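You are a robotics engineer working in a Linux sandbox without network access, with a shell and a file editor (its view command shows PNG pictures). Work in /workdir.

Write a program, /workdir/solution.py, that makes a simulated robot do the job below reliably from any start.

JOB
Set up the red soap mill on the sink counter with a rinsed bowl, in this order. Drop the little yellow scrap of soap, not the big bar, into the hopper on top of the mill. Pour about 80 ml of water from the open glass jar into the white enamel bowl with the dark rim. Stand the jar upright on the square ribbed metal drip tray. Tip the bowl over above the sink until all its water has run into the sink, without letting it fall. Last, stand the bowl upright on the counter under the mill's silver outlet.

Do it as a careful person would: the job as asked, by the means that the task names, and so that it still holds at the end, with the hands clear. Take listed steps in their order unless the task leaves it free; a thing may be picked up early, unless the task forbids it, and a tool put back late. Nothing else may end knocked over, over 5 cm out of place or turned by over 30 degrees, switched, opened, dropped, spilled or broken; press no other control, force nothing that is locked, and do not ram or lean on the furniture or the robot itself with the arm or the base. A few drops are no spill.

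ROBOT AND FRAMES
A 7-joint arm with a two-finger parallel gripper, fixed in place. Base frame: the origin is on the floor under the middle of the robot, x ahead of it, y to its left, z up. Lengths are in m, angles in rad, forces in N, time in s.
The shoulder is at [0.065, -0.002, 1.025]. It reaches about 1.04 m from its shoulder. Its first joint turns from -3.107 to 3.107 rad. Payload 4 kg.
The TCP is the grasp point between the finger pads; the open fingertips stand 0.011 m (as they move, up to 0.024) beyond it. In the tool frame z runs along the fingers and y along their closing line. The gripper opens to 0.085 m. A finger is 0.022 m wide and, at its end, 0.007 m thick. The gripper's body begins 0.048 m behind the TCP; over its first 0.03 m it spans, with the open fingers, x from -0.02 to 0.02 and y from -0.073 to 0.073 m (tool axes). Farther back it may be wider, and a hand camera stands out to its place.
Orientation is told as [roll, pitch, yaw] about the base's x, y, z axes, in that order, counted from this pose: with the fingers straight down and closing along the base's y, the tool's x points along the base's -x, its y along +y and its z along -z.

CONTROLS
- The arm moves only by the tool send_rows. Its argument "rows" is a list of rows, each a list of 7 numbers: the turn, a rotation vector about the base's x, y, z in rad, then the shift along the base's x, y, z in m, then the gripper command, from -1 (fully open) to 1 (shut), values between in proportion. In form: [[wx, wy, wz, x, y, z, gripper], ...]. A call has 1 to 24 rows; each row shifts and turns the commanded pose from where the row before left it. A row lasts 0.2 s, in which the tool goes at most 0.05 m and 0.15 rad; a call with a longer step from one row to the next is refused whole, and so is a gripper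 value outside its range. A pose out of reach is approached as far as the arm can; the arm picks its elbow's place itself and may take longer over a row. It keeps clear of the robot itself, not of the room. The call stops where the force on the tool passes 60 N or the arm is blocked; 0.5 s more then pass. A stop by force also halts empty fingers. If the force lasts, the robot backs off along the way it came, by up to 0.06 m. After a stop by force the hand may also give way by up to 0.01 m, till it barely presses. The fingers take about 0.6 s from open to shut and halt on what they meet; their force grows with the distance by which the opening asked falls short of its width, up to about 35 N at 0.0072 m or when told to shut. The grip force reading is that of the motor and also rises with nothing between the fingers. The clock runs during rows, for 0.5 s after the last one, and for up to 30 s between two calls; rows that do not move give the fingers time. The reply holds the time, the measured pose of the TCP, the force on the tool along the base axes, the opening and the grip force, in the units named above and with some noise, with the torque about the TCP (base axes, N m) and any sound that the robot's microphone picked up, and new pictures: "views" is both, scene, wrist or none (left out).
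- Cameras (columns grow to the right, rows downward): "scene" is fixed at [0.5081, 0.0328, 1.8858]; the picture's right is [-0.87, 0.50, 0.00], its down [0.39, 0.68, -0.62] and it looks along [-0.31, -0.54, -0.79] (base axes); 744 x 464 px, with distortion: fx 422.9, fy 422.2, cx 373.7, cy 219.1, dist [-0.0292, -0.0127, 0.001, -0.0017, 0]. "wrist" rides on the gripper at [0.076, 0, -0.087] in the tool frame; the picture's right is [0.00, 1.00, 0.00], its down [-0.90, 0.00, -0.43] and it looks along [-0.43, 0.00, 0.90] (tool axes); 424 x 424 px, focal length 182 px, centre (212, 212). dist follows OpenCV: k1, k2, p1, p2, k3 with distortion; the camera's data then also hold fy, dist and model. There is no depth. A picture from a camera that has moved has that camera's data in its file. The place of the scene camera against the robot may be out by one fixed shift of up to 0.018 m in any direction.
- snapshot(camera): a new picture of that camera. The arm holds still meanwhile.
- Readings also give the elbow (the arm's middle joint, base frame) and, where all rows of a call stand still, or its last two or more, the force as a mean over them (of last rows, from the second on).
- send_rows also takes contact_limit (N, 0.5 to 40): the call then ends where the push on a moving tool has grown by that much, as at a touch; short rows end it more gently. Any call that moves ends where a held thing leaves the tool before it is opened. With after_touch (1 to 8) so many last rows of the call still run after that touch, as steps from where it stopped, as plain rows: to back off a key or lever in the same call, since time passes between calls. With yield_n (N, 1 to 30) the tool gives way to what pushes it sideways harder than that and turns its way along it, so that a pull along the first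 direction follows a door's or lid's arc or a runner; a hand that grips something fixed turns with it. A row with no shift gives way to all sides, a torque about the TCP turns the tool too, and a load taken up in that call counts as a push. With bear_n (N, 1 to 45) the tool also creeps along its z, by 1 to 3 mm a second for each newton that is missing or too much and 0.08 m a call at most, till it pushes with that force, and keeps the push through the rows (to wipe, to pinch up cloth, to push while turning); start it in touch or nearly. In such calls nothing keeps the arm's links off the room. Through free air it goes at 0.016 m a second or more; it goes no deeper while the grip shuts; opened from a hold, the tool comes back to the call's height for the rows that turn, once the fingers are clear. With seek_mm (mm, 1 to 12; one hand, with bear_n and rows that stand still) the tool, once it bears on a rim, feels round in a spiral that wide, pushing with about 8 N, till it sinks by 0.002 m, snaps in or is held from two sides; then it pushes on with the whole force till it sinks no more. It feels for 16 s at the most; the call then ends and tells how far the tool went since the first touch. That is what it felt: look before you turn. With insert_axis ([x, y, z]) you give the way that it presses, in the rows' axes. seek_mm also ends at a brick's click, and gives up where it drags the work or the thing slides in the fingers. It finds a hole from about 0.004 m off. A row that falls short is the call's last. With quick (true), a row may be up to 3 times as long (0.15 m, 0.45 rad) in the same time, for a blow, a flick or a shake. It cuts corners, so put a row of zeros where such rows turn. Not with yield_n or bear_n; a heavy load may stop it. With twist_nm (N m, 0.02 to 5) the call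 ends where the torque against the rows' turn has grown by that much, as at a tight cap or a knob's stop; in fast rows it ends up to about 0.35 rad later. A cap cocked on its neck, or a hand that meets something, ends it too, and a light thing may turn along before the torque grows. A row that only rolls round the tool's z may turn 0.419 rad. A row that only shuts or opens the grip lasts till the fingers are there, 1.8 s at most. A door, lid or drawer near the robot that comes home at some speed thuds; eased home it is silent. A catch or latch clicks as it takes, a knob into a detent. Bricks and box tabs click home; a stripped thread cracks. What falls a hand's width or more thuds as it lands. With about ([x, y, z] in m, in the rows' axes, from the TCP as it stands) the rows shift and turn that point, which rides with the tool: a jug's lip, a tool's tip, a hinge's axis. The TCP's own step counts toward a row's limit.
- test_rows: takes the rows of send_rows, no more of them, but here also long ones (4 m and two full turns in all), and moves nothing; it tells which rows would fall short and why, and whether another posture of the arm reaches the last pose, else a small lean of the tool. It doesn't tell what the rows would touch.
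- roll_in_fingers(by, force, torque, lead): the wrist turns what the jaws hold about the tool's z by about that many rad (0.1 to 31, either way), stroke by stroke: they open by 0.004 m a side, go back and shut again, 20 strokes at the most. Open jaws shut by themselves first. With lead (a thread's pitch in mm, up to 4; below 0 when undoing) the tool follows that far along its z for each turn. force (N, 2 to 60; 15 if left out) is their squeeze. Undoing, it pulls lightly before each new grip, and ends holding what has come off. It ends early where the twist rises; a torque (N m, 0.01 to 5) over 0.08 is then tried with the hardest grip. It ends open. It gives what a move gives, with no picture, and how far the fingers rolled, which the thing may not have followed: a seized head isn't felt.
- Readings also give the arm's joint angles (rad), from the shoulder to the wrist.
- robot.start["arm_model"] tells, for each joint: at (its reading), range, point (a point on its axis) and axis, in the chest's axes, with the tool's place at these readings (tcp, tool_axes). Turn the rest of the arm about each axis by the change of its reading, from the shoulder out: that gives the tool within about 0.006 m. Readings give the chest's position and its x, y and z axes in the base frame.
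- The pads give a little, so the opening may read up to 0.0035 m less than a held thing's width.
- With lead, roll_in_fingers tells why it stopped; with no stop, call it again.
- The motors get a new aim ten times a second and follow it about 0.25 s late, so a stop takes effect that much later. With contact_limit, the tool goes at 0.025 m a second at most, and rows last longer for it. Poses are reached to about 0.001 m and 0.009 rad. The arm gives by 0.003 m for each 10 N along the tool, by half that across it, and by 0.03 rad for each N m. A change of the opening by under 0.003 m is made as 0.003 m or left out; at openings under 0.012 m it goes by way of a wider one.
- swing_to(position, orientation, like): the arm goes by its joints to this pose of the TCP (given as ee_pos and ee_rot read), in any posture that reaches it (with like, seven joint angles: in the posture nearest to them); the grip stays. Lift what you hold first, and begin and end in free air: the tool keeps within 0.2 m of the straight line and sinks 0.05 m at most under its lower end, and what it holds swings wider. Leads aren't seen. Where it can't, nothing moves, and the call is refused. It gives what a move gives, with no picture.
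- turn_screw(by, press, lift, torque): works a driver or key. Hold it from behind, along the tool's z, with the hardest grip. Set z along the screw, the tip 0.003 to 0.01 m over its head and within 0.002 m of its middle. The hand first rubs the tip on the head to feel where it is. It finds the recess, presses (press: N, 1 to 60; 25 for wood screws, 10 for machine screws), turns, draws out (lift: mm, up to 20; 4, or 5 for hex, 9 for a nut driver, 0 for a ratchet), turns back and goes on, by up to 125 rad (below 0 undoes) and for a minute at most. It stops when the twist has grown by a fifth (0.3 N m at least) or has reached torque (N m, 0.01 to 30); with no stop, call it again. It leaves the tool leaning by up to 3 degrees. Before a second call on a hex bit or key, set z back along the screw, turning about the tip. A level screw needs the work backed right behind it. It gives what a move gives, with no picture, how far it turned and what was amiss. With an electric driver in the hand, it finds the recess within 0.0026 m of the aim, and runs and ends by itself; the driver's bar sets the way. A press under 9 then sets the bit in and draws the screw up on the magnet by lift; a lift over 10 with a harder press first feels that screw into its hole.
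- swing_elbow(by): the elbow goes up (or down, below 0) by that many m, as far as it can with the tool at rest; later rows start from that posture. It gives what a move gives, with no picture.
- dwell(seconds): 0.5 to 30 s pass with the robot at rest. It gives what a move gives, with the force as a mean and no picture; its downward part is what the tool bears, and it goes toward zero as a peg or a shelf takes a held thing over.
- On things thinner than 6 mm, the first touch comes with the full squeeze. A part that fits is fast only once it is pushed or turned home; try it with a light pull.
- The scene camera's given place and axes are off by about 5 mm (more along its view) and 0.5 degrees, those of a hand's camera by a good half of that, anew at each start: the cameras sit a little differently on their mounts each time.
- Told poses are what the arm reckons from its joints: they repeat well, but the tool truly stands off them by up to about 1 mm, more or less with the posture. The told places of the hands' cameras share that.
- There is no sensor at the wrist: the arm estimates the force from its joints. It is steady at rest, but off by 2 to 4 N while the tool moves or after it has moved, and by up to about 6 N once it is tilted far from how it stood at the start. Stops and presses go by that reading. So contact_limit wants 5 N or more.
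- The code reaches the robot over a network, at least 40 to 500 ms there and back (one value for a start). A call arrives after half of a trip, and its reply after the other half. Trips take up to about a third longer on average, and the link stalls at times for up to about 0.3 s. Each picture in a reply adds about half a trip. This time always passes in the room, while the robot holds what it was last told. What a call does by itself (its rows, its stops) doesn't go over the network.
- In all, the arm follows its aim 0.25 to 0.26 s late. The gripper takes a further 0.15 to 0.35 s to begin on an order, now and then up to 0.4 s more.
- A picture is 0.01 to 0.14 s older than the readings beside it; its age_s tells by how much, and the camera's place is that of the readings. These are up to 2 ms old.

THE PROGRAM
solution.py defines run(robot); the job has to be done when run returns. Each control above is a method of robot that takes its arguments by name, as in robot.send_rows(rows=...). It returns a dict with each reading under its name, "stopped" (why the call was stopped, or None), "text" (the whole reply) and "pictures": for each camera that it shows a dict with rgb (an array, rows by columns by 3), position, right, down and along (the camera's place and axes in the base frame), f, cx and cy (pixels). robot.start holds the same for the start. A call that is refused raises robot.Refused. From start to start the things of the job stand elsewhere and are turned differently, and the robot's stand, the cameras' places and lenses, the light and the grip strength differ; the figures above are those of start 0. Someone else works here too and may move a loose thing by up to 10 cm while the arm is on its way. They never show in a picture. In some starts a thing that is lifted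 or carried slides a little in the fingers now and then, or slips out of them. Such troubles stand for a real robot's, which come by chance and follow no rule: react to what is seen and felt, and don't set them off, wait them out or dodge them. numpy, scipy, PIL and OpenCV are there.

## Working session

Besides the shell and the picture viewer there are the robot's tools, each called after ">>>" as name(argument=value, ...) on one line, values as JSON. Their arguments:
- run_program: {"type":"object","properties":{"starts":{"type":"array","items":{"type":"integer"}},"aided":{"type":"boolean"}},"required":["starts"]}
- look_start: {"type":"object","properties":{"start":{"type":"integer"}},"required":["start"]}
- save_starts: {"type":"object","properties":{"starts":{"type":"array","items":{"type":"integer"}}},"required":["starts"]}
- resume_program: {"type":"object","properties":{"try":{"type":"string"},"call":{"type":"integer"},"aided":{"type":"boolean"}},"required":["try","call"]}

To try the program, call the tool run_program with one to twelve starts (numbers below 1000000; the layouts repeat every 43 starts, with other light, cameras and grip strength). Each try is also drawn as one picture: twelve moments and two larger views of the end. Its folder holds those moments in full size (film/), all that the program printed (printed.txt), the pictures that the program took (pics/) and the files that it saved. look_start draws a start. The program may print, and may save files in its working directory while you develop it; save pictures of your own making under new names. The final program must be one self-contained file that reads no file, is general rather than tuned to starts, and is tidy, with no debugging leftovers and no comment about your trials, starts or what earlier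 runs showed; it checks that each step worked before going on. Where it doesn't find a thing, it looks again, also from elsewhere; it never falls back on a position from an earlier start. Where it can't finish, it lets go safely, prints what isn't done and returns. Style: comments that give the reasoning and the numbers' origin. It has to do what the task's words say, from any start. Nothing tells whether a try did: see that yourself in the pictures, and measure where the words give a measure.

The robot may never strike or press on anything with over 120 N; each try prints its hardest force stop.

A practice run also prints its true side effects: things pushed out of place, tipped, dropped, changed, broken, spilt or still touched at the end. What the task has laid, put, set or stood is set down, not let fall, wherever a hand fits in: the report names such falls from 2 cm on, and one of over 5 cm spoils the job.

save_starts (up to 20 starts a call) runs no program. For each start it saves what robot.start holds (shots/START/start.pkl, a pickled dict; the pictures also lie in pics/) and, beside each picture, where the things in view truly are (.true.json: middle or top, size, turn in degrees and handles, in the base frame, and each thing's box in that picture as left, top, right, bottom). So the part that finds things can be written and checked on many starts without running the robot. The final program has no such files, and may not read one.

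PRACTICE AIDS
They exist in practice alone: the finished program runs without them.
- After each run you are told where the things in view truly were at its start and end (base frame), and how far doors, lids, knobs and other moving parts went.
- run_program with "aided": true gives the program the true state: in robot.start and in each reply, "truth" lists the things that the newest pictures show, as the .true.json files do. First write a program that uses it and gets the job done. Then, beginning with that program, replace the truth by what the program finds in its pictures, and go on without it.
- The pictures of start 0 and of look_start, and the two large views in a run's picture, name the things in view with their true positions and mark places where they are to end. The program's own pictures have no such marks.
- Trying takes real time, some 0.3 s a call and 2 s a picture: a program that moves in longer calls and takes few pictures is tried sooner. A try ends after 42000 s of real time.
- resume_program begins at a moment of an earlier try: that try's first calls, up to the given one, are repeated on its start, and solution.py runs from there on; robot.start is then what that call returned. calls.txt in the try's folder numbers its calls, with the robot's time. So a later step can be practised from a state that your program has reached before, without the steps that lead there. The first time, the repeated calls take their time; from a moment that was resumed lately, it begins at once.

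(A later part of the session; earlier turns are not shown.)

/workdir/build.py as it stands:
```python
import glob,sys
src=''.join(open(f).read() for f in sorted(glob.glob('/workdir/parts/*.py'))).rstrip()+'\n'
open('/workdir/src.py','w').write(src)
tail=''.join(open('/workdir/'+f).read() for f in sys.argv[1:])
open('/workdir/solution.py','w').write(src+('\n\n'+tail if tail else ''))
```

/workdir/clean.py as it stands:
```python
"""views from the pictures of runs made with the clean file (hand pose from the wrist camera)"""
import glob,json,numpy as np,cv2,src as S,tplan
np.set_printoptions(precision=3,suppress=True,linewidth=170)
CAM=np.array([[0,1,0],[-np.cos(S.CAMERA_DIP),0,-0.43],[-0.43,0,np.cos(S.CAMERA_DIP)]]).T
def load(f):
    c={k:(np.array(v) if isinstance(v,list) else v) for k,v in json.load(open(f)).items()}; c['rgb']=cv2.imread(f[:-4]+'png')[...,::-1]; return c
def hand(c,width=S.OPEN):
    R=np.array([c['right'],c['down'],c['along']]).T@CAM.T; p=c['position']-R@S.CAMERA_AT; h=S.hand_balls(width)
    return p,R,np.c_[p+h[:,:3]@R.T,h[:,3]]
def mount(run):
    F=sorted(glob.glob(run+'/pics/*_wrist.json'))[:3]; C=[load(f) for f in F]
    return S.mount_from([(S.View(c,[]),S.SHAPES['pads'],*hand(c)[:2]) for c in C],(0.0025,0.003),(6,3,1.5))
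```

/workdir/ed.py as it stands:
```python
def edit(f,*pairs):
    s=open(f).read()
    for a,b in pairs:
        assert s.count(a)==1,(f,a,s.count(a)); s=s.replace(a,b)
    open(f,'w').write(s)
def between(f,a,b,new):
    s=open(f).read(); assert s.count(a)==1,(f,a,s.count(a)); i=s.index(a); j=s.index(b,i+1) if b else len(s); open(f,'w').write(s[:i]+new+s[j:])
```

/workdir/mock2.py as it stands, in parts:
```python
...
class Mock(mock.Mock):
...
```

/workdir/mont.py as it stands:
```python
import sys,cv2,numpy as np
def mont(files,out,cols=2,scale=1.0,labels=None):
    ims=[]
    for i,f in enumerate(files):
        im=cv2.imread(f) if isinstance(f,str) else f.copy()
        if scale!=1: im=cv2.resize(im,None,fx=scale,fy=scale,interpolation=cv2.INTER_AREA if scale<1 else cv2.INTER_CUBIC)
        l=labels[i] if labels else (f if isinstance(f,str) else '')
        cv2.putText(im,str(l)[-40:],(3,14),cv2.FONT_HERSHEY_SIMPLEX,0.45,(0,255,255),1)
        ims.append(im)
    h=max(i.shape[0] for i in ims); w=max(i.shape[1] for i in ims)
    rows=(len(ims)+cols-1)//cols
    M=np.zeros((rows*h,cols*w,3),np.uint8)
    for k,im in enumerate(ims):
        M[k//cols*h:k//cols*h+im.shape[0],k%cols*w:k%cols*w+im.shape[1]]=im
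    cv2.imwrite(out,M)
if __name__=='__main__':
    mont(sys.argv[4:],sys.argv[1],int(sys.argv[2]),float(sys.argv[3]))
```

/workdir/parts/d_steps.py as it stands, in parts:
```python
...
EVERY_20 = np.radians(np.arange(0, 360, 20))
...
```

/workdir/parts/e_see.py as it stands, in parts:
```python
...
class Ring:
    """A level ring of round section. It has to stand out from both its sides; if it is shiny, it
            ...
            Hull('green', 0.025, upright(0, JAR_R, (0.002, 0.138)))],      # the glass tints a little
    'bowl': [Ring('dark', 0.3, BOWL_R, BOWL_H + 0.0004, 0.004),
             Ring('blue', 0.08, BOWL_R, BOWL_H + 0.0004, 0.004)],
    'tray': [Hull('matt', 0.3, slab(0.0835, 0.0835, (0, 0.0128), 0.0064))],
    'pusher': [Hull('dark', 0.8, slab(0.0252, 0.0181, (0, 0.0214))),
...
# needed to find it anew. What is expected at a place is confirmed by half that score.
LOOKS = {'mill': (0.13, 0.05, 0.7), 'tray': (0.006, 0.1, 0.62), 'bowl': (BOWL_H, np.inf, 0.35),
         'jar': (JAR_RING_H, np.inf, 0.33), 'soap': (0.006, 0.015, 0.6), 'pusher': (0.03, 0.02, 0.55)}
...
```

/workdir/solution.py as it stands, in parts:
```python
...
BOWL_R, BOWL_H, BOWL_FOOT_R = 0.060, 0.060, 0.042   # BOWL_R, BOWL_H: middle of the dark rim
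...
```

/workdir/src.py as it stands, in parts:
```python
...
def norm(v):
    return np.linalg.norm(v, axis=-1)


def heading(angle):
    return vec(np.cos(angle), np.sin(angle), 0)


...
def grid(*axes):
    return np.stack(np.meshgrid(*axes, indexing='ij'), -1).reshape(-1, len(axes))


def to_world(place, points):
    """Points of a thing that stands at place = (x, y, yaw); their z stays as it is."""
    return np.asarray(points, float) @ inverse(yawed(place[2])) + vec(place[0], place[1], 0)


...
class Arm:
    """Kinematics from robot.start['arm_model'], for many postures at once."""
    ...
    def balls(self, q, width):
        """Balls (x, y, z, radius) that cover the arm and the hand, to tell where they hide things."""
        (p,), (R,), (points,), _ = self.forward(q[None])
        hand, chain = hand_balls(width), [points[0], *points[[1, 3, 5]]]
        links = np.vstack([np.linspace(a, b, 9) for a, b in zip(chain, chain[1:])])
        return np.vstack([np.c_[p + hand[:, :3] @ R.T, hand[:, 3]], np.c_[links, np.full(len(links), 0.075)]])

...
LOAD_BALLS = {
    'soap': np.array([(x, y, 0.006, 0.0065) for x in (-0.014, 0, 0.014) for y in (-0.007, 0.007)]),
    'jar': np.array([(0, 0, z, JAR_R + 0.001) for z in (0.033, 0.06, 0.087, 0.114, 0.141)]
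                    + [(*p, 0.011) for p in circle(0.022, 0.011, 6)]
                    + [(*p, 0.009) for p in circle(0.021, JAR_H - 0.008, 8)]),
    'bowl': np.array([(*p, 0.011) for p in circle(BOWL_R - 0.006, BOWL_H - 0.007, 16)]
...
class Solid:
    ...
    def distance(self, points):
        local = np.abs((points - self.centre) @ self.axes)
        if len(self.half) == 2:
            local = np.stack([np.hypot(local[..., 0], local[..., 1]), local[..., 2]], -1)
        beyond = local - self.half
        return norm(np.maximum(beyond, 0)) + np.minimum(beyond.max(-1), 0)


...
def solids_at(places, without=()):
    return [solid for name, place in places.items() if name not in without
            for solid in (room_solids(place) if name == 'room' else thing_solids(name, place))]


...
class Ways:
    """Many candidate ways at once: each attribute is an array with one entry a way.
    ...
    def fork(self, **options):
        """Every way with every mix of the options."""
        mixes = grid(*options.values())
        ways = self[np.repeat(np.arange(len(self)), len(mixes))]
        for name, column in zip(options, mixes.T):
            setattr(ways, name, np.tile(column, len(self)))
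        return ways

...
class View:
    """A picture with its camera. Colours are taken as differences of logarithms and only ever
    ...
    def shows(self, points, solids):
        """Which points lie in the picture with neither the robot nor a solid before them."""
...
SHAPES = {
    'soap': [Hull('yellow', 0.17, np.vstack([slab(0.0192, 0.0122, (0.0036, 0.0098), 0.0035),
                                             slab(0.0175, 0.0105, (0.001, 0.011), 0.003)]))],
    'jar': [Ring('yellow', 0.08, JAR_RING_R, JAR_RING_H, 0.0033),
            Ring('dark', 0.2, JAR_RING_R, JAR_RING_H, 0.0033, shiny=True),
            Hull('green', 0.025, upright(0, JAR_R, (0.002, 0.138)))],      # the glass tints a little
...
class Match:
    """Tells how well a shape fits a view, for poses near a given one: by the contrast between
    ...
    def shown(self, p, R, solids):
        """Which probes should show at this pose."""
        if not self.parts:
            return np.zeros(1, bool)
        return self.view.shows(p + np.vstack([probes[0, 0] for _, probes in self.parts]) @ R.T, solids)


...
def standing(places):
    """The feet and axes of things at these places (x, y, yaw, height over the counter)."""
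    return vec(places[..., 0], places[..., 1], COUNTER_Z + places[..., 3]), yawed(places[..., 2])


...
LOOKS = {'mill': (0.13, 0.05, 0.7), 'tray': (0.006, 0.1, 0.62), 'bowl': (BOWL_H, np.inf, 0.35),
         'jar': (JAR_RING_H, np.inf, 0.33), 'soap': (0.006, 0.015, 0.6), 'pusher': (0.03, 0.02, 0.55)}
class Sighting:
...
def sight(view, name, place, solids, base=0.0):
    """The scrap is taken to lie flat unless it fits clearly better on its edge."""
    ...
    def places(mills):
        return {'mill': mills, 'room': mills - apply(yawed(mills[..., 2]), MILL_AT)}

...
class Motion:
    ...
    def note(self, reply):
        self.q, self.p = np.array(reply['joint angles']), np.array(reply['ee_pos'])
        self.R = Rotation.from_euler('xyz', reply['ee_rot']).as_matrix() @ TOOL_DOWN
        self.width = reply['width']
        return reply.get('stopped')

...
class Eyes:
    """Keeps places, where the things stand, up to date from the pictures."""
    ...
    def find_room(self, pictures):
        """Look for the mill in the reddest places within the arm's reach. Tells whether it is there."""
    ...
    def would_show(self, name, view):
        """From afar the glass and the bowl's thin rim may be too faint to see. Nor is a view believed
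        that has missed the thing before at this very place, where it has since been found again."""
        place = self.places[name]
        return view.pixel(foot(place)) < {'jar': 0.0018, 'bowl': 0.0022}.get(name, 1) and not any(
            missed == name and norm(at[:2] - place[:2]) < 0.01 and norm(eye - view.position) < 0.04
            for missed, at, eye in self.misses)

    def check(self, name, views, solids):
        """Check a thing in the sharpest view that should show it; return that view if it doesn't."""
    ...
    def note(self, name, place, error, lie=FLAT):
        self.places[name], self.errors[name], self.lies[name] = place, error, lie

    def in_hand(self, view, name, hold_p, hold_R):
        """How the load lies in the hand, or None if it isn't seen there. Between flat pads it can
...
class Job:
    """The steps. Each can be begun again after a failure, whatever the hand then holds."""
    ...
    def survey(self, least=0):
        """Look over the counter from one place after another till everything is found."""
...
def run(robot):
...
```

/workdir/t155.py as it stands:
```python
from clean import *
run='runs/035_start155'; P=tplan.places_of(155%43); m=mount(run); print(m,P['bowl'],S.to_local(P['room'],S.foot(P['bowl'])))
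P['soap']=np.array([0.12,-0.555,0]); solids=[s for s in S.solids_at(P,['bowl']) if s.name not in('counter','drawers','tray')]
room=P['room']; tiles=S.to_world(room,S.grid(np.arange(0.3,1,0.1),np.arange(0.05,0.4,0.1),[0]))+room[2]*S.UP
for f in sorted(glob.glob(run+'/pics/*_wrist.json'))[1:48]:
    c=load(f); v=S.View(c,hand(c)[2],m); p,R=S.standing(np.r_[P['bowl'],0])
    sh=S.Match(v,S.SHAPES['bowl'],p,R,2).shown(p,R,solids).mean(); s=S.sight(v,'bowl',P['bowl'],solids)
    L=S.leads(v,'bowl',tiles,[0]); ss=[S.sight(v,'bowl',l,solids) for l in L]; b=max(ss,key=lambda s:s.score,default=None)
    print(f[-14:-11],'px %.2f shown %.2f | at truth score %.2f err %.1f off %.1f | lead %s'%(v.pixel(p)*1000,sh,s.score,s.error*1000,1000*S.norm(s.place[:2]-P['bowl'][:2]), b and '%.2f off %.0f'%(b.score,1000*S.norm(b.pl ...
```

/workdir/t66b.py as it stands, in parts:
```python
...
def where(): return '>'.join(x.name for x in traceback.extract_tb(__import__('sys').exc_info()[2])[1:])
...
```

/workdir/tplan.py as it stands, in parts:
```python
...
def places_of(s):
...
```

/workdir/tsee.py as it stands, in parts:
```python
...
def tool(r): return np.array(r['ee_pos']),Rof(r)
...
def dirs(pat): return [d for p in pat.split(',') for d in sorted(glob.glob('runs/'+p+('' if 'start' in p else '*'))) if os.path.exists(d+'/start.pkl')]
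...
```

```bash
cd /workdir && cat /tmp/bash_jobs.1000/78c52e5059a9/stdout; cat > tring2.py <<'E'
import pickle,numpy as np
np.set_printoptions(precision=2,suppress=True,linewidth=170)
rows=pickle.load(open('ring.pkl','rb')); K=(1,0.5,0.3)
for n in('bowl','jar'):
  for cam in('wrist','scene'):
    A=[r for r in rows if r['n']==n and r['cam']==cam]
    for j,k in enumerate(K):
        f=np.array([r['f'][j][0] for r in A if r['f'][j][1]<0.009]); s='%s %s k%.1f false n%d %s |'%(n,cam,k,len(f),np.percentile(f,[50,90,99,100]))
        for lo,hi in((0,1.5),(1.5,2.2),(2.2,3),(3,9)):
            x=np.array([r['t'][j] for r in A if r['shown']>0.6 and r['el']>0.34 and lo<r['px']*1000<=hi])
            if len(x): s+=' <%.1f n%d %s'%(hi,len(x),np.percentile(x[:,0],[0,2,10,50]))
        print(s)
    print('   F',[(r['d'][5:].replace('start',''),r['i'],np.array(r['f'][1])) for r in sorted([r for r in A if r['f'][1][1]<0.009],key=lambda r:-r['f'][1][0])[:4]])
E
python3 tring2.py
```

```text
1063
bowl wrist k1.0 false n142 [0.08 0.14 0.17 0.21] | <1.5 n12 [0.72 0.74 0.8  0.9 ] <2.2 n44 [0.24 0.36 0.4  0.56] <3.0 n25 [0.15 0.16 0.25 0.44] <9.0 n3 [0.21 0.21 0.22 0.22]
bowl wrist k0.5 false n151 [0.13 0.19 0.23 0.24] | <1.5 n12 [0.88 0.88 0.88 0.94] <2.2 n44 [0.41 0.48 0.53 0.73] <3.0 n25 [0.28 0.29 0.38 0.59] <9.0 n3 [0.36 0.36 0.36 0.37]
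bowl wrist k0.3 false n139 [0.17 0.24 0.28 0.3 ] | <1.5 n12 [0.89 0.89 0.92 0.96] <2.2 n44 [0.53 0.55 0.59 0.84] <3.0 n25 [0.38 0.39 0.48 0.65] <9.0 n3 [0.45 0.45 0.45 0.46]
   F [('022_127', 1, array([0.24, 0.  , 0.38, 0.35, 0.11])), ('019_138', 31, array([0.23, 0.  , 0.46, 0.31, 0.23])), ('022_134', 3, array([0.23, 0.  , 0.47, 0.3 , 0.25])), ('015_110', 3, array([0.23, 0.01, 0.57, 0.31, 0.34]))]
bowl scene k1.0 false n136 [0.05 0.08 0.12 0.13] | <2.2 n96 [0.54 0.55 0.58 0.74] <3.0 n99 [0.18 0.21 0.27 0.43]
bowl scene k0.5 false n143 [0.09 0.12 0.18 0.19] | <2.2 n96 [0.72 0.73 0.75 0.9 ] <3.0 n99 [0.3  0.35 0.41 0.63]
bowl scene k0.3 false n137 [0.12 0.17 0.2  0.22] | <2.2 n96 [0.79 0.8  0.82 0.95] <3.0 n99 [0.39 0.39 0.48 0.71]
   F [('022_127', 36, array([0.19, 0.  , 0.36, 0.34, 0.12])), ('016_119', 2, array([0.18, 0.01, 0.34, 0.18, 0.12])), ('022_134', 25, array([0.17, 0.  , 0.4 , 0.03, 0.12])), ('015_110', 18, array([0.14, 0.01, 0.46, 0.35, 0.32]))]
jar wrist k1.0 false n83 [0.16 0.22 0.31 0.32] | <1.5 n40 [0.26 0.32 0.37 0.5 ] <2.2 n58 [0.28 0.31 0.36 0.43] <3.0 n42 [0.3  0.31 0.36 0.46] <9.0 n6 [0.27 0.27 0.28 0.36]
jar wrist k0.5 false n97 [0.21 0.27 0.36 0.36] | <1.5 n40 [0.37 0.38 0.46 0.6 ] <2.2 n58 [0.32 0.39 0.44 0.53] <3.0 n42 [0.4  0.42 0.44 0.55] <9.0 n6 [0.34 0.34 0.36 0.46]
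jar wrist k0.3 false n102 [0.24 0.31 0.39 0.4 ] | <1.5 n40 [0.41 0.44 0.52 0.65] <2.2 n58 [0.34 0.42 0.5  0.59] <3.0 n42 [0.46 0.48 0.5  0.6 ] <9.0 n6 [0.4  0.4  0.42 0.53]
   F [('027_26', 36, array([0.36, 0.01, 0.63, 0.11, 0.11])), ('027_26', 24, array([0.36, 0.01, 0.6 , 0.01, 0.11])), ('027_26', 60, array([0.36, 0.01, 0.6 , 0.01, 0.11])), ('027_26', 42, array([0.35, 0.01, 0.6 , 0.01, 0.11]))]
jar scene k1.0 false n96 [0.16 0.23 0.28 0.29] | <2.2 n100 [0.23 0.25 0.3  0.36] <3.0 n66 [0.14 0.16 0.22 0.34] <9.0 n18 [0.29 0.29 0.3  0.34]
jar scene k0.5 false n112 [0.22 0.31 0.37 0.38] | <2.2 n100 [0.29 0.34 0.37 0.48] <3.0 n66 [0.16 0.18 0.28 0.43] <9.0 n18 [0.37 0.37 0.37 0.42]
jar scene k0.3 false n111 [0.27 0.36 0.42 0.44] | <2.2 n100 [0.33 0.4  0.42 0.55] <3.0 n66 [0.2  0.22 0.35 0.5 ] <9.0 n18 [0.42 0.42 0.42 0.47]
   F [('034_152', 2, array([0.38, 0.01, 0.68, 0.21, 0.11])), ('016_112', 2, array([0.37, 0.01, 0.64, 0.03, 0.07])), ('022_133', 48, array([0.37, 0.01, 0.42, 0.3 , 0.08])), ('026_21', 33, array([0.37, 0.01, 0.37, 0.14, 0.15]))]
```

```bash
cd /workdir && export OMP_NUM_THREADS=1 OPENBLAS_NUM_THREADS=1 && cat > tring3.py <<'E'
"""accuracy of the bowl's fits against the truth (aided runs), old and new steps; and the confirmation when it is in fact elsewhere"""
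from tsee import *
import sys
from multiprocessing import Pool
VAR=[(0.3,0.08,0.35),(0.1,0.027,0.42)]
class M: pass
def setv(j):
    S.SHAPES['bowl'][0].step,S.SHAPES['bowl'][1].step=VAR[j][:2]; S.LOOKS['bowl']=(S.BOWL_H,np.inf,VAR[j][2])
def one(d):
    st=pickle.load(open(d+'/start.pkl','rb')); arm=S.Arm(st); V=[pickle.load(open(f,'rb')) for f in sorted(glob.glob(d+'/v*.pkl'))]; out=[]; rng=np.random.default_rng(1)
    if not V or 'mounts' not in V[0]: return out
    for i,v in enumerate(V):
        t={x['name']:x for x in v['truth'] or []}.get('enamel bowl'); r=v['reading']; B=arm.balls(np.array(r['joint angles']),r['width'])
        if v['cam'] not in v['mounts'] or i<4: continue
        p,R=tool(r)
        if v['held']=='bowl' and 'check_hold' in v['who']:
            w=S.View(v,B,v['mounts']['wrist']); e=S.Eyes(None,M()); e.motion.p,e.motion.R=p,R; row=dict(k='hand',d=d,i=i,x=[])
            for j in(0,1):
                setv(j); h=e.in_hand(w,'bowl',*v['hold'])
                if h is None: row['x'].append((np.nan,)*3); continue
                c=p+R@(h[0]+h[1][:,2]*0.0305); tl=np.degrees(np.arccos(min(1,(R@h[1])[2,2])))
                row['x'].append((S.norm(c-t['centre'])*1000 if t else np.nan,abs(tl-t['tilt']) if t else np.nan,1000*S.norm(h[0]-v['hold'][0]+0.06*(h[1]-v['hold'][1])[:,2])))
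            out.append(row)
        elif 'look>' in v['who'] and 'bowl' in v['places'] and v['held']!='bowl':
            if v['held']: L=S.LOAD_BALLS[v['held']]; B=np.vstack([B,np.c_[p+(v['hold'][0]+L[:,:3]@v['hold'][1].T)@R.T,L[:,3]]])
            w=S.View(v,B,v['mounts'][v['cam']]); P=dict(v['places']); solids=[s for s in S.solids_at(P,['bowl']) if s.name not in('counter','drawers','tray')]
            if t and S.norm(P['bowl'][:2]-t['centre'][:2])>0.008: continue
            row=dict(k='stand',d=d,i=i,cam=v['cam'],x=[],g=[]); off=np.r_[rng.uniform(0.012,0.1)*S.heading(rng.uniform(0,7))[:2],0]; row['off']=S.norm(off)
            for j in(0,1):
                setv(j)
                for key,o in(('x',0),('g',off)):
                    e=S.Eyes(None,M()); e.places.update(P); e.note('bowl',P['bowl']+o,v['errors']['bowl']); pp,RR=S.standing(np.r_[P['bowl']+o,0])
                    looked=(w.position-pp)[2]>0.34*S.norm(w.position-pp) and S.Match(w,S.SHAPES['bowl'],pp,RR,2).shown(pp,RR,solids).mean()>0.28
                    lost=e.check('bowl',[w],solids) is not None
                    row[key].append((looked,lost,1000*S.norm(e.places['bowl'][:2]-P['bowl'][:2]),1000*S.norm(e.places['bowl'][:2]-t['centre'][:2]) if t else np.nan,e.would_show('bowl',w)))
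            out.append(row)
    return out
if __name__=='__main__':
    with Pool(2) as p: rows=sum(p.map(one,dirs(sys.argv[1]),1),[])
    pickle.dump(rows,open('ring3.pkl','wb')); np.set_printoptions(precision=1)
    H=np.array([r['x'] for r in rows if r['k']=='hand']); pc=lambda a:np.nanpercentile(a,[50,90,99,100])
    for j in(0,1): print('hand',j,len(H),'none',np.isnan(H[:,j,2]).sum(),'mm',pc(H[:,j,0]),'deg',pc(H[:,j,1]),'change',pc(H[:,j,2]))
    for cam in('wrist','scene'):
      for j in(0,1):
        X=np.array([r['x'][j] for r in rows if r['k']=='stand' and r['cam']==cam],float); X=X[X[:,0]>0]; G=np.array([r['g'][j] for r in rows if r['k']=='stand' and r['cam']==cam],float); G=G[G[:,0]>0]
        print(cam,j,len(X),'wrongly lost',X[:,1].sum(),(X[:,1]*X[:,4]).sum(),'shift',pc(X[:,2]),'err',pc(X[:,3]),'| moved: n',len(G),'unnoticed',((G[:,1]==0)&(G[:,2]>8)).sum())
E
time python3 tring3.py 012,014,015,016,019,022,025,026,027,034
```

```text
hand 0 260 none 0 mm [1.9 3.1 3.6 4.2] deg [0.8 1.7 2.8 2.9] change [ 0.7  4.8 17.7 23.9]
hand 1 260 none 0 mm [1.9 3.1 3.8 4.5] deg [0.8 1.8 3.  3.5] change [ 0.8  4.8 17.2 22.6]
wrist 0 639 wrongly lost 10.0 1.0 shift [0.  1.4 3.1 5.4] err [1.2 2.1 2.7 3.4] | moved: n 569 unnoticed 3
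wrist 1 639 wrongly lost 3.0 0.0 shift [0.  1.2 3.  5.4] err [1.2 2.2 3.  3.4] | moved: n 569 unnoticed 3
scene 0 512 wrongly lost 14.0 0.0 shift [0.  1.1 4.5 6. ] err [1.4 2.1 3.8 4.5] | moved: n 509 unnoticed 0
scene 1 512 wrongly lost 1.0 0.0 shift [0.  0.7 5.5 6.5] err [1.4 2.3 4.  4.7] | moved: n 509 unnoticed 0
real	5m46.160s
user	10m29.332s
sys	0m6.915s
```

```bash
cd /workdir && export OMP_NUM_THREADS=1 OPENBLAS_NUM_THREADS=1 && python3 - <<'E'
from ed import *
edit('parts/e_see.py',
("""    'bowl': [Ring('dark', 0.3, BOWL_R, BOWL_H + 0.0004, 0.004),
             Ring('blue', 0.08, BOWL_R, BOWL_H + 0.0004, 0.004)],
""","""    # From afar the rim is two pixels wide, and a soft lens leaves it little contrast: small steps.
    'bowl': [Ring('dark', 0.1, BOWL_R, BOWL_H + 0.0004, 0.004),
             Ring('blue', 0.027, BOWL_R, BOWL_H + 0.0004, 0.004)],
"""),
("'bowl': (BOWL_H, np.inf, 0.35)","'bowl': (BOWL_H, np.inf, 0.42)"))
E
python3 build.py && diff final_035.py solution.py; python3 t155.py | head -32
```

```text
1159,1160c1159,1161
<     'bowl': [Ring('dark', 0.3, BOWL_R, BOWL_H + 0.0004, 0.004),
<              Ring('blue', 0.08, BOWL_R, BOWL_H + 0.0004, 0.004)],
---
>     # From afar the rim is two pixels wide, and a soft lens leaves it little contrast: small steps.
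>     'bowl': [Ring('dark', 0.1, BOWL_R, BOWL_H + 0.0004, 0.004),
>              Ring('blue', 0.027, BOWL_R, BOWL_H + 0.0004, 0.004)],
1236c1237
< LOOKS = {'mill': (0.13, 0.05, 0.7), 'tray': (0.006, 0.1, 0.62), 'bowl': (BOWL_H, np.inf, 0.35),
---
> LOOKS = {'mill': (0.13, 0.05, 0.7), 'tray': (0.006, 0.1, 0.62), 'bowl': (BOWL_H, np.inf, 0.42),
[-0.001  0.     0.003  0.    -0.    -0.   ] [ 0.206 -0.588 -1.065] [0.59  0.181 0.91 ]
004 px 2.14 shown 1.00 | at truth score 0.62 err 2.3 off 1.2 | lead 0.61 off 1
007 px 2.02 shown 0.79 | at truth score 0.44 err 3.1 off 1.1 | lead 0.44 off 1
017 px 1.81 shown 1.00 | at truth score 0.87 err 5.7 off 0.8 | lead 0.87 off 1
021 px 1.80 shown 1.00 | at truth score 0.89 err 5.7 off 1.3 | lead 0.88 off 1
025 px 1.65 shown 1.00 | at truth score 0.93 err 5.7 off 1.0 | lead 0.93 off 1
028 px 1.49 shown 1.00 | at truth score 0.93 err 5.7 off 1.5 | lead 0.94 off 2
030 px 1.81 shown 1.00 | at truth score 0.90 err 5.7 off 1.2 | lead 0.90 off 1
034 px 1.80 shown 1.00 | at truth score 0.86 err 5.7 off 0.8 | lead 0.87 off 1
037 px 1.64 shown 1.00 | at truth score 0.94 err 5.7 off 1.0 | lead 0.93 off 1
039 px 1.80 shown 1.00 | at truth score 0.87 err 5.7 off 0.7 | lead 0.87 off 1
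045 px 2.18 shown 0.50 | at truth score 0.37 err 5.7 off 2.1 | lead 0.38 off 2
049 px 2.16 shown 0.50 | at truth score 0.39 err 5.7 off 2.4 | lead 0.36 off 3
054 px 2.06 shown 1.00 | at truth score 0.53 err 2.3 off 1.0 | lead 0.53 off 1
062 px 2.02 shown 0.79 | at truth score 0.49 err 3.1 off 1.4 | lead 0.49 off 2
068 px 2.74 shown 0.85 | at truth score 0.35 err 4.2 off 3.4 | lead 0.35 off 3
076 px 3.00 shown 1.00 | at truth score 0.17 err 7.7 off 4.4 | lead 0.10 off 22
079 px 2.37 shown 1.00 | at truth score 0.20 err 3.1 off 2.6 | lead 0.20 off 3
091 px 2.60 shown 0.38 | at truth score 0.21 err 7.7 off 3.9 | lead 0.21 off 4
107 px 2.60 shown 1.00 | at truth score 0.35 err 4.2 off 2.2 | lead 0.35 off 2
110 px 3.05 shown 1.00 | at truth score 0.18 err 14.1 off 10.2 | lead 0.18 off 10
114 px 3.05 shown 1.00 | at truth score 0.28 err 5.7 off 2.9 | lead 0.28 off 4
118 px 2.15 shown 1.00 | at truth score 0.65 err 2.3 off 0.3 | lead 0.65 off 1
127 px 2.17 shown 0.48 | at truth score 0.37 err 5.7 off 2.2 | lead 0.34 off 3
130 px 2.02 shown 0.46 | at truth score 0.36 err 5.7 off 1.8 | lead 0.36 off 2
132 px 1.88 shown 0.38 | at truth score 0.35 err 4.2 off 2.1 | lead 0.35 off 2
134 px 2.16 shown 0.50 | at truth score 0.38 err 5.7 off 1.8 | lead 0.38 off 2
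138 px 2.06 shown 1.00 | at truth score 0.53 err 2.3 off 1.2 | lead 0.52 off 1
145 px 2.01 shown 0.79 | at truth score 0.47 err 3.1 off 1.5 | lead 0.47 off 2
149 px 2.74 shown 0.85 | at truth score 0.32 err 3.1 off 3.4 | lead 0.32 off 3
156 px 3.00 shown 1.00 | at truth score 0.09 err 19.0 off 19.0 | lead 0.10 off 292
159 px 2.36 shown 1.00 | at truth score 0.21 err 4.2 off 3.4 | lead 0.21 off 3
```

```bash
cd /workdir && export OMP_NUM_THREADS=1 OPENBLAS_NUM_THREADS=1 && cat > tfirst.py <<'E'
"""margin (score / needed) of each thing in the first two survey views of the clean runs"""
from clean import *
import sys
from multiprocessing import Pool
def one(run):
    n=int(run.split('start')[1]); P=tplan.places_of(n%43); m=mount(run); F=sorted(glob.glob(run+'/pics/*_wrist.json'))[1:3]; out='%s '%run[5:]
    V=[S.View(c,hand(c)[2],m) for c in map(load,F)]
    for k in S.THINGS:
        if k not in P: continue
        solids=[s for s in S.solids_at(P,[k]) if s.name not in('counter','drawers','tray')]
        out+=' | %s %s'%(k,' '.join('%.2f'%(s.score/s.needed) for v in V for s in [S.sight(v,k,P[k],solids)]))
    return out+' | pics %d'%len(glob.glob(run+'/pics/*_wrist.json'))
with Pool(2) as p:
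    for o in p.imap(one,[r for a in sys.argv[1].split(',') for r in sorted(glob.glob('runs/'+a+'*'))]): print(o)
E
python3 tfirst.py 028,035
```

```text
028_start139  | bowl 1.78 0.27 | jar 1.53 0.86 | tray 1.44 1.46 | pusher 1.39 1.20 | soap 1.44 1.37 | pics 38
028_start140  | bowl 1.10 0.85 | jar 1.17 1.22 | tray 1.33 0.87 | pusher 0.99 1.15 | soap 1.17 1.25 | pics 38
028_start141  | bowl 1.95 0.23 | jar 1.30 1.11 | tray 1.52 1.51 | pusher 1.49 1.28 | soap 0.25 0.78 | pics 38
028_start142  | bowl 2.01 1.54 | jar 1.40 0.84 | tray 1.50 1.52 | pusher 1.46 1.25 | soap 1.33 1.31 | pics 41
028_start143  | bowl 1.87 1.84 | jar 1.62 1.09 | tray 1.47 1.45 | pusher 1.47 1.28 | soap 0.00 0.00 | pics 38
028_start145  | bowl 1.96 1.55 | jar 1.63 1.64 | tray 1.51 1.52 | pusher 1.47 1.25 | soap 1.35 1.30 | pics 46
028_start146  | bowl 1.79 1.03 | jar 1.28 1.10 | tray 1.53 1.16 | pusher 1.51 1.25 | soap 1.51 0.86 | pics 38
028_start147  | bowl 1.59 -0.01 | jar 1.31 0.89 | tray 1.48 1.44 | pusher 1.50 1.27 | soap 0.00 1.28 | pics 38
028_start148  | bowl 1.10 0.60 | jar 1.02 1.40 | tray 1.30 1.50 | pusher 1.40 1.32 | soap 1.30 1.30 | pics 38
028_start152  | bowl 1.73 2.16 | jar 0.53 1.10 | tray 1.51 1.46 | pusher 1.45 1.29 | soap 1.50 1.46 | pics 80
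028_start158  | bowl 1.99 0.88 | jar 0.00 1.54 | tray 1.46 1.49 | pusher 1.41 1.25 | soap 1.10 1.16 | pics 38
028_start167  | bowl 2.24 2.15 | jar 1.10 1.31 | tray 1.34 0.63 | pusher 1.50 1.30 | soap 1.43 0.00 | pics 46
035_start149  | bowl 2.17 1.70 | jar 1.37 0.11 | tray 1.57 1.48 | pusher 1.54 1.31 | soap 1.09 1.50 | pics 39
035_start150  | bowl 1.35 0.60 | jar 1.21 1.37 | tray 1.43 0.57 | pusher 1.44 1.20 | soap 1.14 1.33 | pics 39
035_start151  | bowl 2.15 1.15 | jar 0.58 1.51 | tray 1.47 1.53 | pusher 1.46 1.24 | soap 0.86 1.41 | pics 47
035_start153  | bowl 1.83 1.81 | jar 1.25 1.05 | tray 1.43 1.24 | pusher 1.38 0.00 | soap 1.30 1.40 | pics 43
035_start154  | bowl 1.04 0.17 | jar 1.12 1.29 | tray 1.33 1.30 | pusher 1.43 1.19 | soap 1.29 1.08 | pics 43
035_start155  | bowl 1.47 1.05 | jar 1.78 1.69 | tray 1.43 1.30 | pusher 1.45 1.19 | soap 1.32 0.96 | pics 85
035_start156  | bowl 2.04 0.41 | jar 0.17 0.02 | tray 1.57 0.83 | pusher 1.46 1.27 | soap 1.54 1.55 | pics 40
035_start178  | bowl 1.66 1.43 | jar 1.69 1.35 | tray 1.51 1.53 | pusher 1.48 0.43 | soap 1.35 0.98 | pics 46
035_start188  | bowl 2.19 1.00 | jar 0.77 1.29 | tray 1.48 1.53 | pusher 1.46 1.21 | soap 1.51 1.46 | pics 40
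035_start195  | bowl 2.18 1.68 | jar 0.85 1.98 | tray 1.57 1.54 | pusher 1.54 1.24 | soap 1.50 1.51 | pics 46
035_start200  | bowl 2.36 1.15 | jar 1.54 1.34 | tray 1.57 1.35 | pusher 1.48 1.32 | soap 1.53 1.48 | pics 52
035_start210  | bowl 1.99 1.63 | jar 0.97 1.26 | tray 1.28 0.70 | pusher 1.49 1.24 | soap 1.40 0.00 | pics 50
```

```bash
cd /workdir && sed -n 1,75p parts/d_steps.py; cat mock2.py; sed -n 1,200p mock.py
```

```text
# ---------------------------------------------------------------------------------- the steps' ways

EVERY_15 = np.radians(np.arange(0, 360, 15))
EVERY_20 = np.radians(np.arange(0, 360, 20))
BOWL_OPENING = 0.04     # 18 mm of play on either side of the wall
HELD_WIDTH = {'soap': SOAP_SIZE[2], 'jar': 2 * JAR_R, 'bowl': 0.0065}     # at the least
RELEASE_WIDTH = {'soap': 0.055, 'jar': OPEN, 'bowl': 0.03}
LOAD_RADIUS = {'soap': 0.03, 'jar': JAR_R, 'bowl': BOWL_R}
# Grips on the jar: the hand's dip in degrees, the height on the jar, the cost. For pouring, the camera
# has to see the water through the band of clear glass between the label and the thread ring. The
# other grips serve only to move the jar.
POURING_GRIPS = [(18, 0.09, 0), (18, 0.1, 0), (14, 0.105, 0.2), (22, 0.088, 0.2), (10, 0.115, 0.5)]
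MOVING_GRIPS = [(18, 0.09, 0), (26, 0.11, 0), (10, 0.07, 0.3), (10, 0.1, 0.3), (45, 0.135, 0.3),
                (65, 0.143, 0.3), (80, 0.143, 0.3), (90, 0.143, 0.3)]
POUR_TILTS = np.radians([0, 20, 40, 55, 66, 78, 92])
TIP_TILTS = np.radians([0, 30, 60, 90, 120])
# A flake of soap that catches on the bowl's lip falls only when the wall is nearly sheer.
FLAKE_TILTS = np.radians([0, 30, 60, 90, 120, 135, 150])


def lookouts(arm, places, target, earlier):
    """Poses from which the wrist camera sees target clear of the fingers and of what stands
    about, and from another place than the earlier ones."""
    ways = Ways.one().fork(azimuth=EVERY_20, dip=np.radians([50, 65, 80]), far=[0.34, 0.42],
                           roll=[0, -0.6, 0.6])
    sight = pointing(ways.azimuth, ways.dip)[:, :, 2]
    camera = target - ways.far[:, None] * sight
    R = turn(ways.roll[:, None] * sight) @ pointing(ways.azimuth, ways.dip - CAMERA_DIP + 0.2)
    ways.cost = 0.5 * np.abs(ways.roll) + 1.5 * np.cos(ways.dip)
    for other in earlier:
        ways.cost = ways.cost + 4 * np.exp(-(norm(camera - other) / 0.17) ** 2)
    space = Space(arm, places)
    line = target + np.linspace(0.1, 1, 30)[:, None, None] * (camera - target)
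    for solid in space.solids:
        if solid.name not in ('unseen', 'counter'):
            ways.cost = ways.cost + 2 * (solid.distance(line).min(0) < 0.005)
    ways.camera = camera
    return ways.posed(space, camera - R @ CAMERA_AT, R, swivels=(0, -40, 40))


def gripped(ways, place, axes):
    """Note how a thing with these axes at this place lies in the hand at the ways' grips."""
    ways.hold_p = apply(inverse(ways.grip_R), foot(place) - ways.grip_p)
    ways.hold_R = inverse(ways.grip_R) @ axes
    return ways


def stand_off(p, R):
    """Back from a grip along the fingers. Going up from a high grip soon ends the arm's reach."""
    back = np.where((p[..., 2] > COUNTER_Z + 0.13) & (R[..., 2, 2] < -0.85), 0.06, 0.085)
    return p - back[..., None] * R[..., 2]


def lifted(ways, arm, places, name):
    """Go in from the stand-off, and lift. Just off the counter, a thing that stands against another
    is first drawn away from it, and fingers that lie under the mill are drawn out."""
    ways = ways.posed(Space(arm, places, ways.opening[0]), stand_off(ways.grip_p, ways.grip_R), ways.grip_R)
    ways = ways.straight(Space(arm, places, ways.opening[0], without=name), ways.grip_p, stride=0.012)
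    space, balls = Space(arm, places, ways.size[0], load=name), LOAD_BALLS[name]
    shifts = np.vstack([np.zeros(3)] + [circle(r, 0, 24) for r in (0.006, 0.012, 0.018, 0.024)])
    centres = (foot(places[name]) + shifts)[:, None] + balls[:, :3]
    room = np.min([(solid.distance(centres + z * UP) - balls[:, 3]).min(1) for z in (0.005, LIFT)
                   for solid in space.solids if solid.name not in ('counter', 'tray')], 0)
    away = shifts[np.argmax(np.minimum(room, 0.008) - 0.1 * norm(shifts))]
    ways = ways.straight(Space(arm, places, ways.size[0], without=name), ways.p + away + 0.005 * UP)
    ways.origin = np.arange(len(ways))
    ways = ways.fork(back=[0, 0.06], veer=[0, -0.45, 0.45])
    ways = ways[(ways.back > 0) | (ways.veer == 0)]
    ways.cost = ways.cost + 10 * ways.back
    drawn = apply(yawed(ways.veer), ways.back[:, None] * ways.R[:, :, 2] * [1, 1, 0])
    ways = ways.straight(space, ways.p - drawn, stride=0.012)
    ways = ways.straight(Space(arm, places, ways.size[0], load=name, rest='tray'),
                         ways.p + (LIFT - 0.005) * UP, stride=0.012)
    return picked(ways.best(len(ways), each=ways.origin[:, None]))

"""mock.py with the measured noise: sightings, holds, elbow drift. Tracks true clearance and drops.
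usage: mock2.py "[(layout,seed),..]" [shake]"""
import os,sys,time,io,contextlib,traceback,numpy as np
import mock,src as S
from tplan import places_of
class Mock(mock.Mock):
    def drift(s,mm):
        (p,),(R,),pts,ax=s.arm.forward(s.q[None]); J=np.concatenate([np.cross(ax[0],p-pts[0]),ax[0]],1).T
        n=np.linalg.svd(J)[2][-1]; e=S.norm(s.arm.forward((s.q+0.01*n)[None])[2][0,3]-pts[0,3])/0.01
        q=s.q+n*np.clip(mm/1000/max(e,0.05),-0.3,0.3)
        q=s.arm.track(q[None],p[None],R[None],3)[0]
        if s.arm.limit_room(q[None])[0]>0.03: s.q=q
    def clearance(s):
        p,R,pts,_=s.arm.forward(s.q[None])
        near=[n for n in('soap','jar','bowl') if n in s.P and S.norm(S.foot(s.P[n])[:2]-p[0,:2])<{'soap':0.05,'jar':0.06,'bowl':0.09}[n]]
        sp=S.Space(s.arm,{k:v for k,v in s.P.items() if k not in near},s.w,load=s.held if s.held!='soap' else None,rest='tray')
        sp.reaching=True; allS=[x for x in sp.solids if x.name not in('mast','pedestal')]; sp.solids=allS
        hold=(s.hp,s.hR) if sp.load else ()
        r=sp.room(pts,p,R,*hold)[0]
        if r<s.minroom and r<0.003:
            rs=[]
            for x in allS: sp.solids=[x]; rs.append(sp.room(pts,p,R,*hold)[0])
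            sp.solids=[]
            if min(rs)<sp.room(pts,p,R,*hold)[0]: 
                so=allS[int(np.argmin(rs))]; sh,el,wr=pts[0,[1,3,5]]; k=S.LINK_BALLS[:,:1]
                parts={'hand':(p[0]+sp.hand[:,:3]@R[0].T,sp.hand[:,3]),'link':(el+np.abs(k)*np.where(k<0,sh-el,wr-el),S.LINK_BALLS[:,1])}
                d={k:(so.distance(c)-rr) for k,(c,rr) in parts.items()}; k=min(d,key=lambda k:d[k].min())
                who='>'.join(x.name for x in traceback.extract_stack() if x.filename.endswith('src.py') and x.name not in('run','follow','go','glide','through','send'))
                s.minroom=r; s.minwho='%s/%s/%s %s'%(so.name,s.held,'%s%d'%(k,d[k].argmin()) if d[k].min()<r+1e-4 else 'load',who)
    def swing_to(s,position,orientation,like):
        super().swing_to(position,orientation,like); s.drift(s.rng.normal(0,1.5)); return s.reply()
    def send_rows(s,rows,**kw):
        rows=np.array(rows); moving=np.abs(rows[:,:6]).sum()>0.04; held=s.held
        if moving and len(rows)>1 and not kw and s.w>0:
            for i in range(0,len(rows),3): r=super().send_rows(rows[i:i+3]); s.calls-=3; s.clearance()
            s.calls+=3
        else: r=super().send_rows(rows,**kw)
        if s.held and not held: s.hR=s.R.T
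        if s.w>0: s.clearance()
        if held and not s.held and held!='soap':
            f=s.p+s.R@s.hp; l=S.to_local(s.P['room'],f)
            if f[2]>S.COUNTER_Z+0.024 or l[0]<S.SINK_HALF or l[1]<0.02: print('DROPPED',held,l.round(3))
        if moving: s.drift(s.rng.normal(0,15 if s.rng.random()<0.02 else float(os.environ.get('DRIFT',2.5))))
        return {**s.reply(),'stopped':r['stopped']}
class Eyes(mock.Eyes):
    def find_room(s,p):
        g=s.robot.rng; m=s.robot.P['mill']+g.normal(0,1,3)*[0.001,0.001,0.0035]
        s.places['mill']=m; s.places['room']=m-S.apply(S.yawed(m[2]),S.MILL_AT); s.err={}
    def look(s,cams,names,*a):
        g=s.robot.rng
        for n in names:
            if n in s.robot.P:
                if n not in s.err or g.random()<0.2: s.err[n]=g.normal(0,1,3).clip(-2.5,2.5)*[0.0012,0.0012,0.02]
                s.places[n]=s.robot.P[n]+s.err[n]
    def in_hand(s,v,name,hp,hR):
        if s.robot.held!=name: return None
        g=s.robot.rng; T=S.turn(g.normal(0,1,3)*[0.004,0.008,0.001]*(name=='bowl'))
        return s.robot.hp+g.normal(0,0.0007,3),T@hR
    def flake_in_bowl(s,*a): return s.robot.rng.random()<0.3
S.Eyes=Eyes
_rt=S.Motion.retrace
def _rt2(s): print('(retrace)'); _rt(s)
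S.Motion.retrace=_rt2
_sq=S.Job.squeezed
def _sq2(s,a):
    try: return _sq(s,a)
    finally:
        if s.arm.margins!=S.MARGINS[0]: print('(%s m%d)'%(a.__name__,S.MARGINS.index(s.arm.margins)))
S.Job.squeezed=_sq2
def one(a):
    n,seed=a; P=places_of(n); P.setdefault('soap',S.to_world(P['mill'],[-0.2,-0.1,0])); tag=''
    if len(sys.argv)>2: tag=mock.shaken(P,np.random.default_rng(seed*100+n))
    m=Mock(n,P); m.rng=np.random.default_rng(seed*1000+n); m.minwho=''; t=time.process_time(); o=io.StringIO()
    with contextlib.redirect_stdout(o):
        try: S.run(m)
        except Exception: print('CRASH',traceback.format_exc()[-700:])
    o=o.getvalue().strip().replace('Poured about 78 ml.\n','').replace('All steps are done.','OK').replace('there is no clear way','NCW').replace('\n',' / ')
    return '%2d.%d %s cpu %.0f room %.0f %s | '%(n,seed,tag,time.process_time()-t,min(m.minroom,0.003)*1000,m.minwho)+(o if len(o)<420 else o[:260]+' ... '+o[-150:])
if __name__=='__main__':
    from multiprocessing import Pool
    with Pool(2) as p:
        for o in p.imap(one,eval(sys.argv[1])): print(o,flush=True)
"""Kinematic stand-in for the robot: tests the job's logic and planning offline, with perfect eyes."""
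import sys,time,pickle,io,contextlib,traceback,numpy as np
import src as S
from tplan import places_of
from scipy.spatial.transform import Rotation as Rot
class Mock:
    class Refused(Exception): pass
    def __init__(s,n,P):
        s.start=pickle.load(open(f'shots/{n}/start.pkl','rb')); s.arm=S.Arm(s.start); s.q=np.array(s.start['joint angles']); s.P=P; s.w=0.085; s.held=None; s.calls=0; s.travel=0; s.minroom=1
    def reply(s):
        p,R,_,_=s.arm.forward(s.q[None]); s.p,s.R=p[0],R[0]; s.calls+=1
        return {'joint angles':s.q.copy(),'ee_pos':s.p,'ee_rot':Rot.from_matrix(s.R@S.TOOL_DOWN).as_euler('xyz'),'width':s.w,'stopped':None,'mean force':[0,0,0]}
    def swing_to(s,position,orientation,like): s.travel+=np.abs(s.q-like).max(); s.q=np.array(like); return s.reply()
    def dwell(s,seconds): return s.reply()
    def send_rows(s,rows,**kw):
        s.reply(); p,R=s.p,s.R; p0=p
        for r in rows:
            assert np.linalg.norm(r[:3])<=0.15 and np.linalg.norm(r[3:6])<=0.05
            for k in range(3):
                p=p+np.array(r[3:6])/3; R=S.turn(np.array(r[:3])/3)@R; s.q=s.arm.track(s.q[None],p[None],R[None])[0]
            if s.arm.limit_room(s.q[None])[0]<0.02: print('LIMIT',s.q)
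        s.reply(); w=(1-rows[-1][6])*0.085/2
        if w==0 and 'soap' in s.P:
            tip=s.p+s.R[:,2]*0.024; near=np.linalg.norm(tip-S.foot(s.P['soap']))<0.028
            if getattr(s,'dragging',False): s.P['soap']=s.P['soap']+(s.p-p0)*[1,1,0]; s.dragging=False
            elif kw.get('contact_limit')==6 and near: s.dragging=True; s.w=w; return {**s.reply(),'stopped':'touch'}
        if s.held and w>s.size:
            if s.held!='soap' or (s.p+s.R@s.hp)[2]<1: s.P[s.held]=(s.p+s.R@s.hp)*[1,1,0]
            s.held=None
        elif not s.held and w<s.w-0.003:
            for n,sizes,h,rr in (('soap',(0.04,0.026),0.02,0.025),('jar',(0.064,),0.11,0.05),('bowl',(0.003,),0.06,0.07)):
                for size in sizes:
                    if n in s.P and w<size<s.w and (n!='soap' or (abs(w-0.002)<0.0005 and (size==0.04)==(abs(s.R[:,1]@S.heading(s.P[n][2]))>0.75))) and np.linalg.norm(S.foot(s.P[n])+h*S.UP-s.p)<rr:
                        s.held,s.size=n,size; s.hp=s.R.T@(S.foot(s.P.pop(n))-s.p)
        s.w=s.size if s.held else w
        return s.reply()
class Eyes:
    def __init__(s,robot,motion): s.robot,s.places,s.first_looks,s.l=robot,{},[],0.08; s.lies={n:S.FLAT for n in S.THINGS}
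    def calibrate_wrist(s,p): s.first_looks.append(1)
    def find_room(s,p): s.places['room']=s.robot.P['room']; s.places['mill']=s.robot.P['mill']
    def look(s,cams,names,*a): s.places.update({n:s.robot.P[n].copy() for n in names if n in s.robot.P})
    def view(s,c): return None
    def note(s,n,p,e): s.places[n]=p
    def in_hand(s,v,name,hp,hR): return (hp,hR) if s.robot.held==name else None
    def water_level(s,v,hp,hR,low,high): return 0.062 if low==0.045 else 0.034
    def soap_in_hopper(s): return True
    def flake_in_bowl(s,*a): return True
S.Eyes=Eyes
def shaken(P,rng):
    """move one loose thing by up to 10 cm to a free place"""
    n=rng.choice(['soap','jar','bowl']); r={'soap':0.024,'jar':0.033,'bowl':0.062}[n]
    for _ in range(200):
        p=P[n]+S.heading(rng.uniform(0,7))*rng.uniform(0.04,0.1); l=S.to_local(P['room'],S.foot(p))
        pts=S.foot(p)+np.arange(0.005,{'soap':0.012,'jar':0.17,'bowl':0.06}[n],0.01)[:,None]*S.UP
        if l[1]>r and l[0]>0.27+r and all(so.distance(pts).min()>r+0.005 for k,v in P.items() if k not in(n,'room') for so in S.thing_solids(k,v)):
            P[n]=p; return n
def one(n,seed=None):
    P=places_of(n); P.setdefault('soap',S.to_world(P['mill'],[-0.2,-0.1,0])); tag=''
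    if seed is not None: tag=shaken(P,np.random.default_rng(seed*100+n))
    m=Mock(n,P); t=time.process_time(); o=io.StringIO()
    with contextlib.redirect_stdout(o):
        try: S.run(m)
        except Exception: print(traceback.format_exc()[-700:])
    return '%2d %s calls %d swing %.0f cpu %.0f | '%(n,tag,m.calls,m.travel,time.process_time()-t)+o.getvalue().strip().replace('\n',' / ')[:900]
def _one(a): return one(*a)
if __name__=='__main__':
    from multiprocessing import Pool
    with Pool(2) as p:
        for o in p.imap(_one,[(n,int(sys.argv[2]) if len(sys.argv)>2 else None) for n in eval(sys.argv[1])]): print(o,flush=True)
```

```bash
cd /workdir && export OMP_NUM_THREADS=1 OPENBLAS_NUM_THREADS=1 && cat > tcover.py <<'E'
"""how sharply a whole survey sees each part of the counter when a thing isn't found"""
import sys,io,contextlib,time,numpy as np,mock,src as S
from tplan import places_of
from clean import CAM
def one(a):
    n,gone=a; P=places_of(n); P.pop(gone,None); m=mock.Mock(n,P); job=S.Job(m); job.eyes.find_room(None); job.look(); cams=[]
    look=job.look
    def rec(*a):
        mo=job.motion; A=mo.R@CAM
        cams.append(S.View(dict(position=mo.p+mo.R@S.CAMERA_AT,right=A[:,0],down=A[:,1],along=A[:,2],f=182,cx=212,cy=212,rgb=np.zeros((424,424,3))),job.arm.balls(mo.q,mo.width))); return look()
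    job.look=rec; t=time.process_time()
    try: job.survey()
    except S.Failed as e: why=type(e).__name__
    pts=S.to_world(P['room'],S.grid(np.arange(0.33,0.86,0.04),np.arange(0.05,0.36,0.04),[S.COUNTER_Z+{'bowl':0.06,'jar':0.16,'soap':0.012}[gone]]))
    solids=[s for s in S.solids_at(P) if s.name not in('counter','drawers','tray')]; pts=pts[np.min([s.distance(pts) for s in solids],0)>0.02]
    px=np.min([np.where(v.shows(pts,solids),S.norm(pts-v.position)/0.182,9) for v in cams],0)
    return [len(cams),m.travel,time.process_time()-t,*np.percentile(px,[50,90,98]),why!='Failed']
if __name__=='__main__':
    from multiprocessing import Pool
    with Pool(2) as p:
        for gone in('bowl','jar','soap'):
            X=np.array(p.map(one,[(n,gone) for n in range(0,43,3)])); print(gone,'looks, travel, cpu, px 50/90/98, blocked: mean',X.mean(0).round(2),'max',X.max(0).round(2))
E
python3 tcover.py; python3 - <<'E'
from ed import *
edit('parts/d_steps.py',
('''    about, and from another place than the earlier ones."""
    ways = Ways.one().fork(azimuth=EVERY_20, dip=np.radians([50, 65, 80]), far=[0.34, 0.42],
                           roll=[0, -0.6, 0.6])
''','''    about, and from another place than the earlier ones. Two looks take in the whole counter; what
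    they don't show is hidden or too faint, so further ones are closer."""
    ways = Ways.one().fork(azimuth=EVERY_20, dip=np.radians([50, 65, 80]), far=[0.28, 0.34, 0.42],
                           roll=[0, -0.6, 0.6])
    far = 0.38 if len(earlier) < 2 else 0.28
'''),
("""    ways.cost = 0.5 * np.abs(ways.roll) + 1.5 * np.cos(ways.dip)
    for other in earlier:
        ways.cost = ways.cost + 4 * np.exp(-(norm(camera - other) / 0.17) ** 2)
""","""    ways.cost = 0.5 * np.abs(ways.roll) + 1.5 * np.cos(ways.dip) + 15 * np.abs(ways.far - far)
    for other in earlier:
        ways.cost = ways.cost + 4 * np.exp(-(norm(camera - other) / (0.45 * far)) ** 2)
"""))
E
python3 build.py; echo new; python3 tcover.py
```

```text
bowl looks, travel, cpu, px 50/90/98, blocked: mean [ 8.   14.06  3.19  1.75  2.    2.14  0.  ] max [ 8.   17.4   4.79  1.8   2.14  2.44  0.  ]
jar looks, travel, cpu, px 50/90/98, blocked: mean [ 8.   14.14  3.47  1.27  1.55  1.73  0.  ] max [ 8.   17.29  5.24  1.32  1.73  1.98  0.  ]
soap looks, travel, cpu, px 50/90/98, blocked: mean [ 8.   13.86  3.26  1.98  2.21  2.35  0.  ] max [ 8.   16.14  4.79  2.03  2.33  2.54  0.  ]
new
bowl looks, travel, cpu, px 50/90/98, blocked: mean [ 8.   12.51  4.63  1.37  1.73  1.91  0.  ] max [ 8.   15.69  6.21  1.41  1.85  2.06  0.  ]
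jar looks, travel, cpu, px 50/90/98, blocked: mean [ 8.   14.35  5.2   1.07  1.44  1.75  0.  ] max [ 8.   18.78  6.67  1.14  1.51  2.14  0.  ]
soap looks, travel, cpu, px 50/90/98, blocked: mean [ 8.   12.69  4.67  1.62  1.96  2.17  0.  ] max [ 8.   17.14  6.26  1.66  2.13  2.29  0.  ]
```

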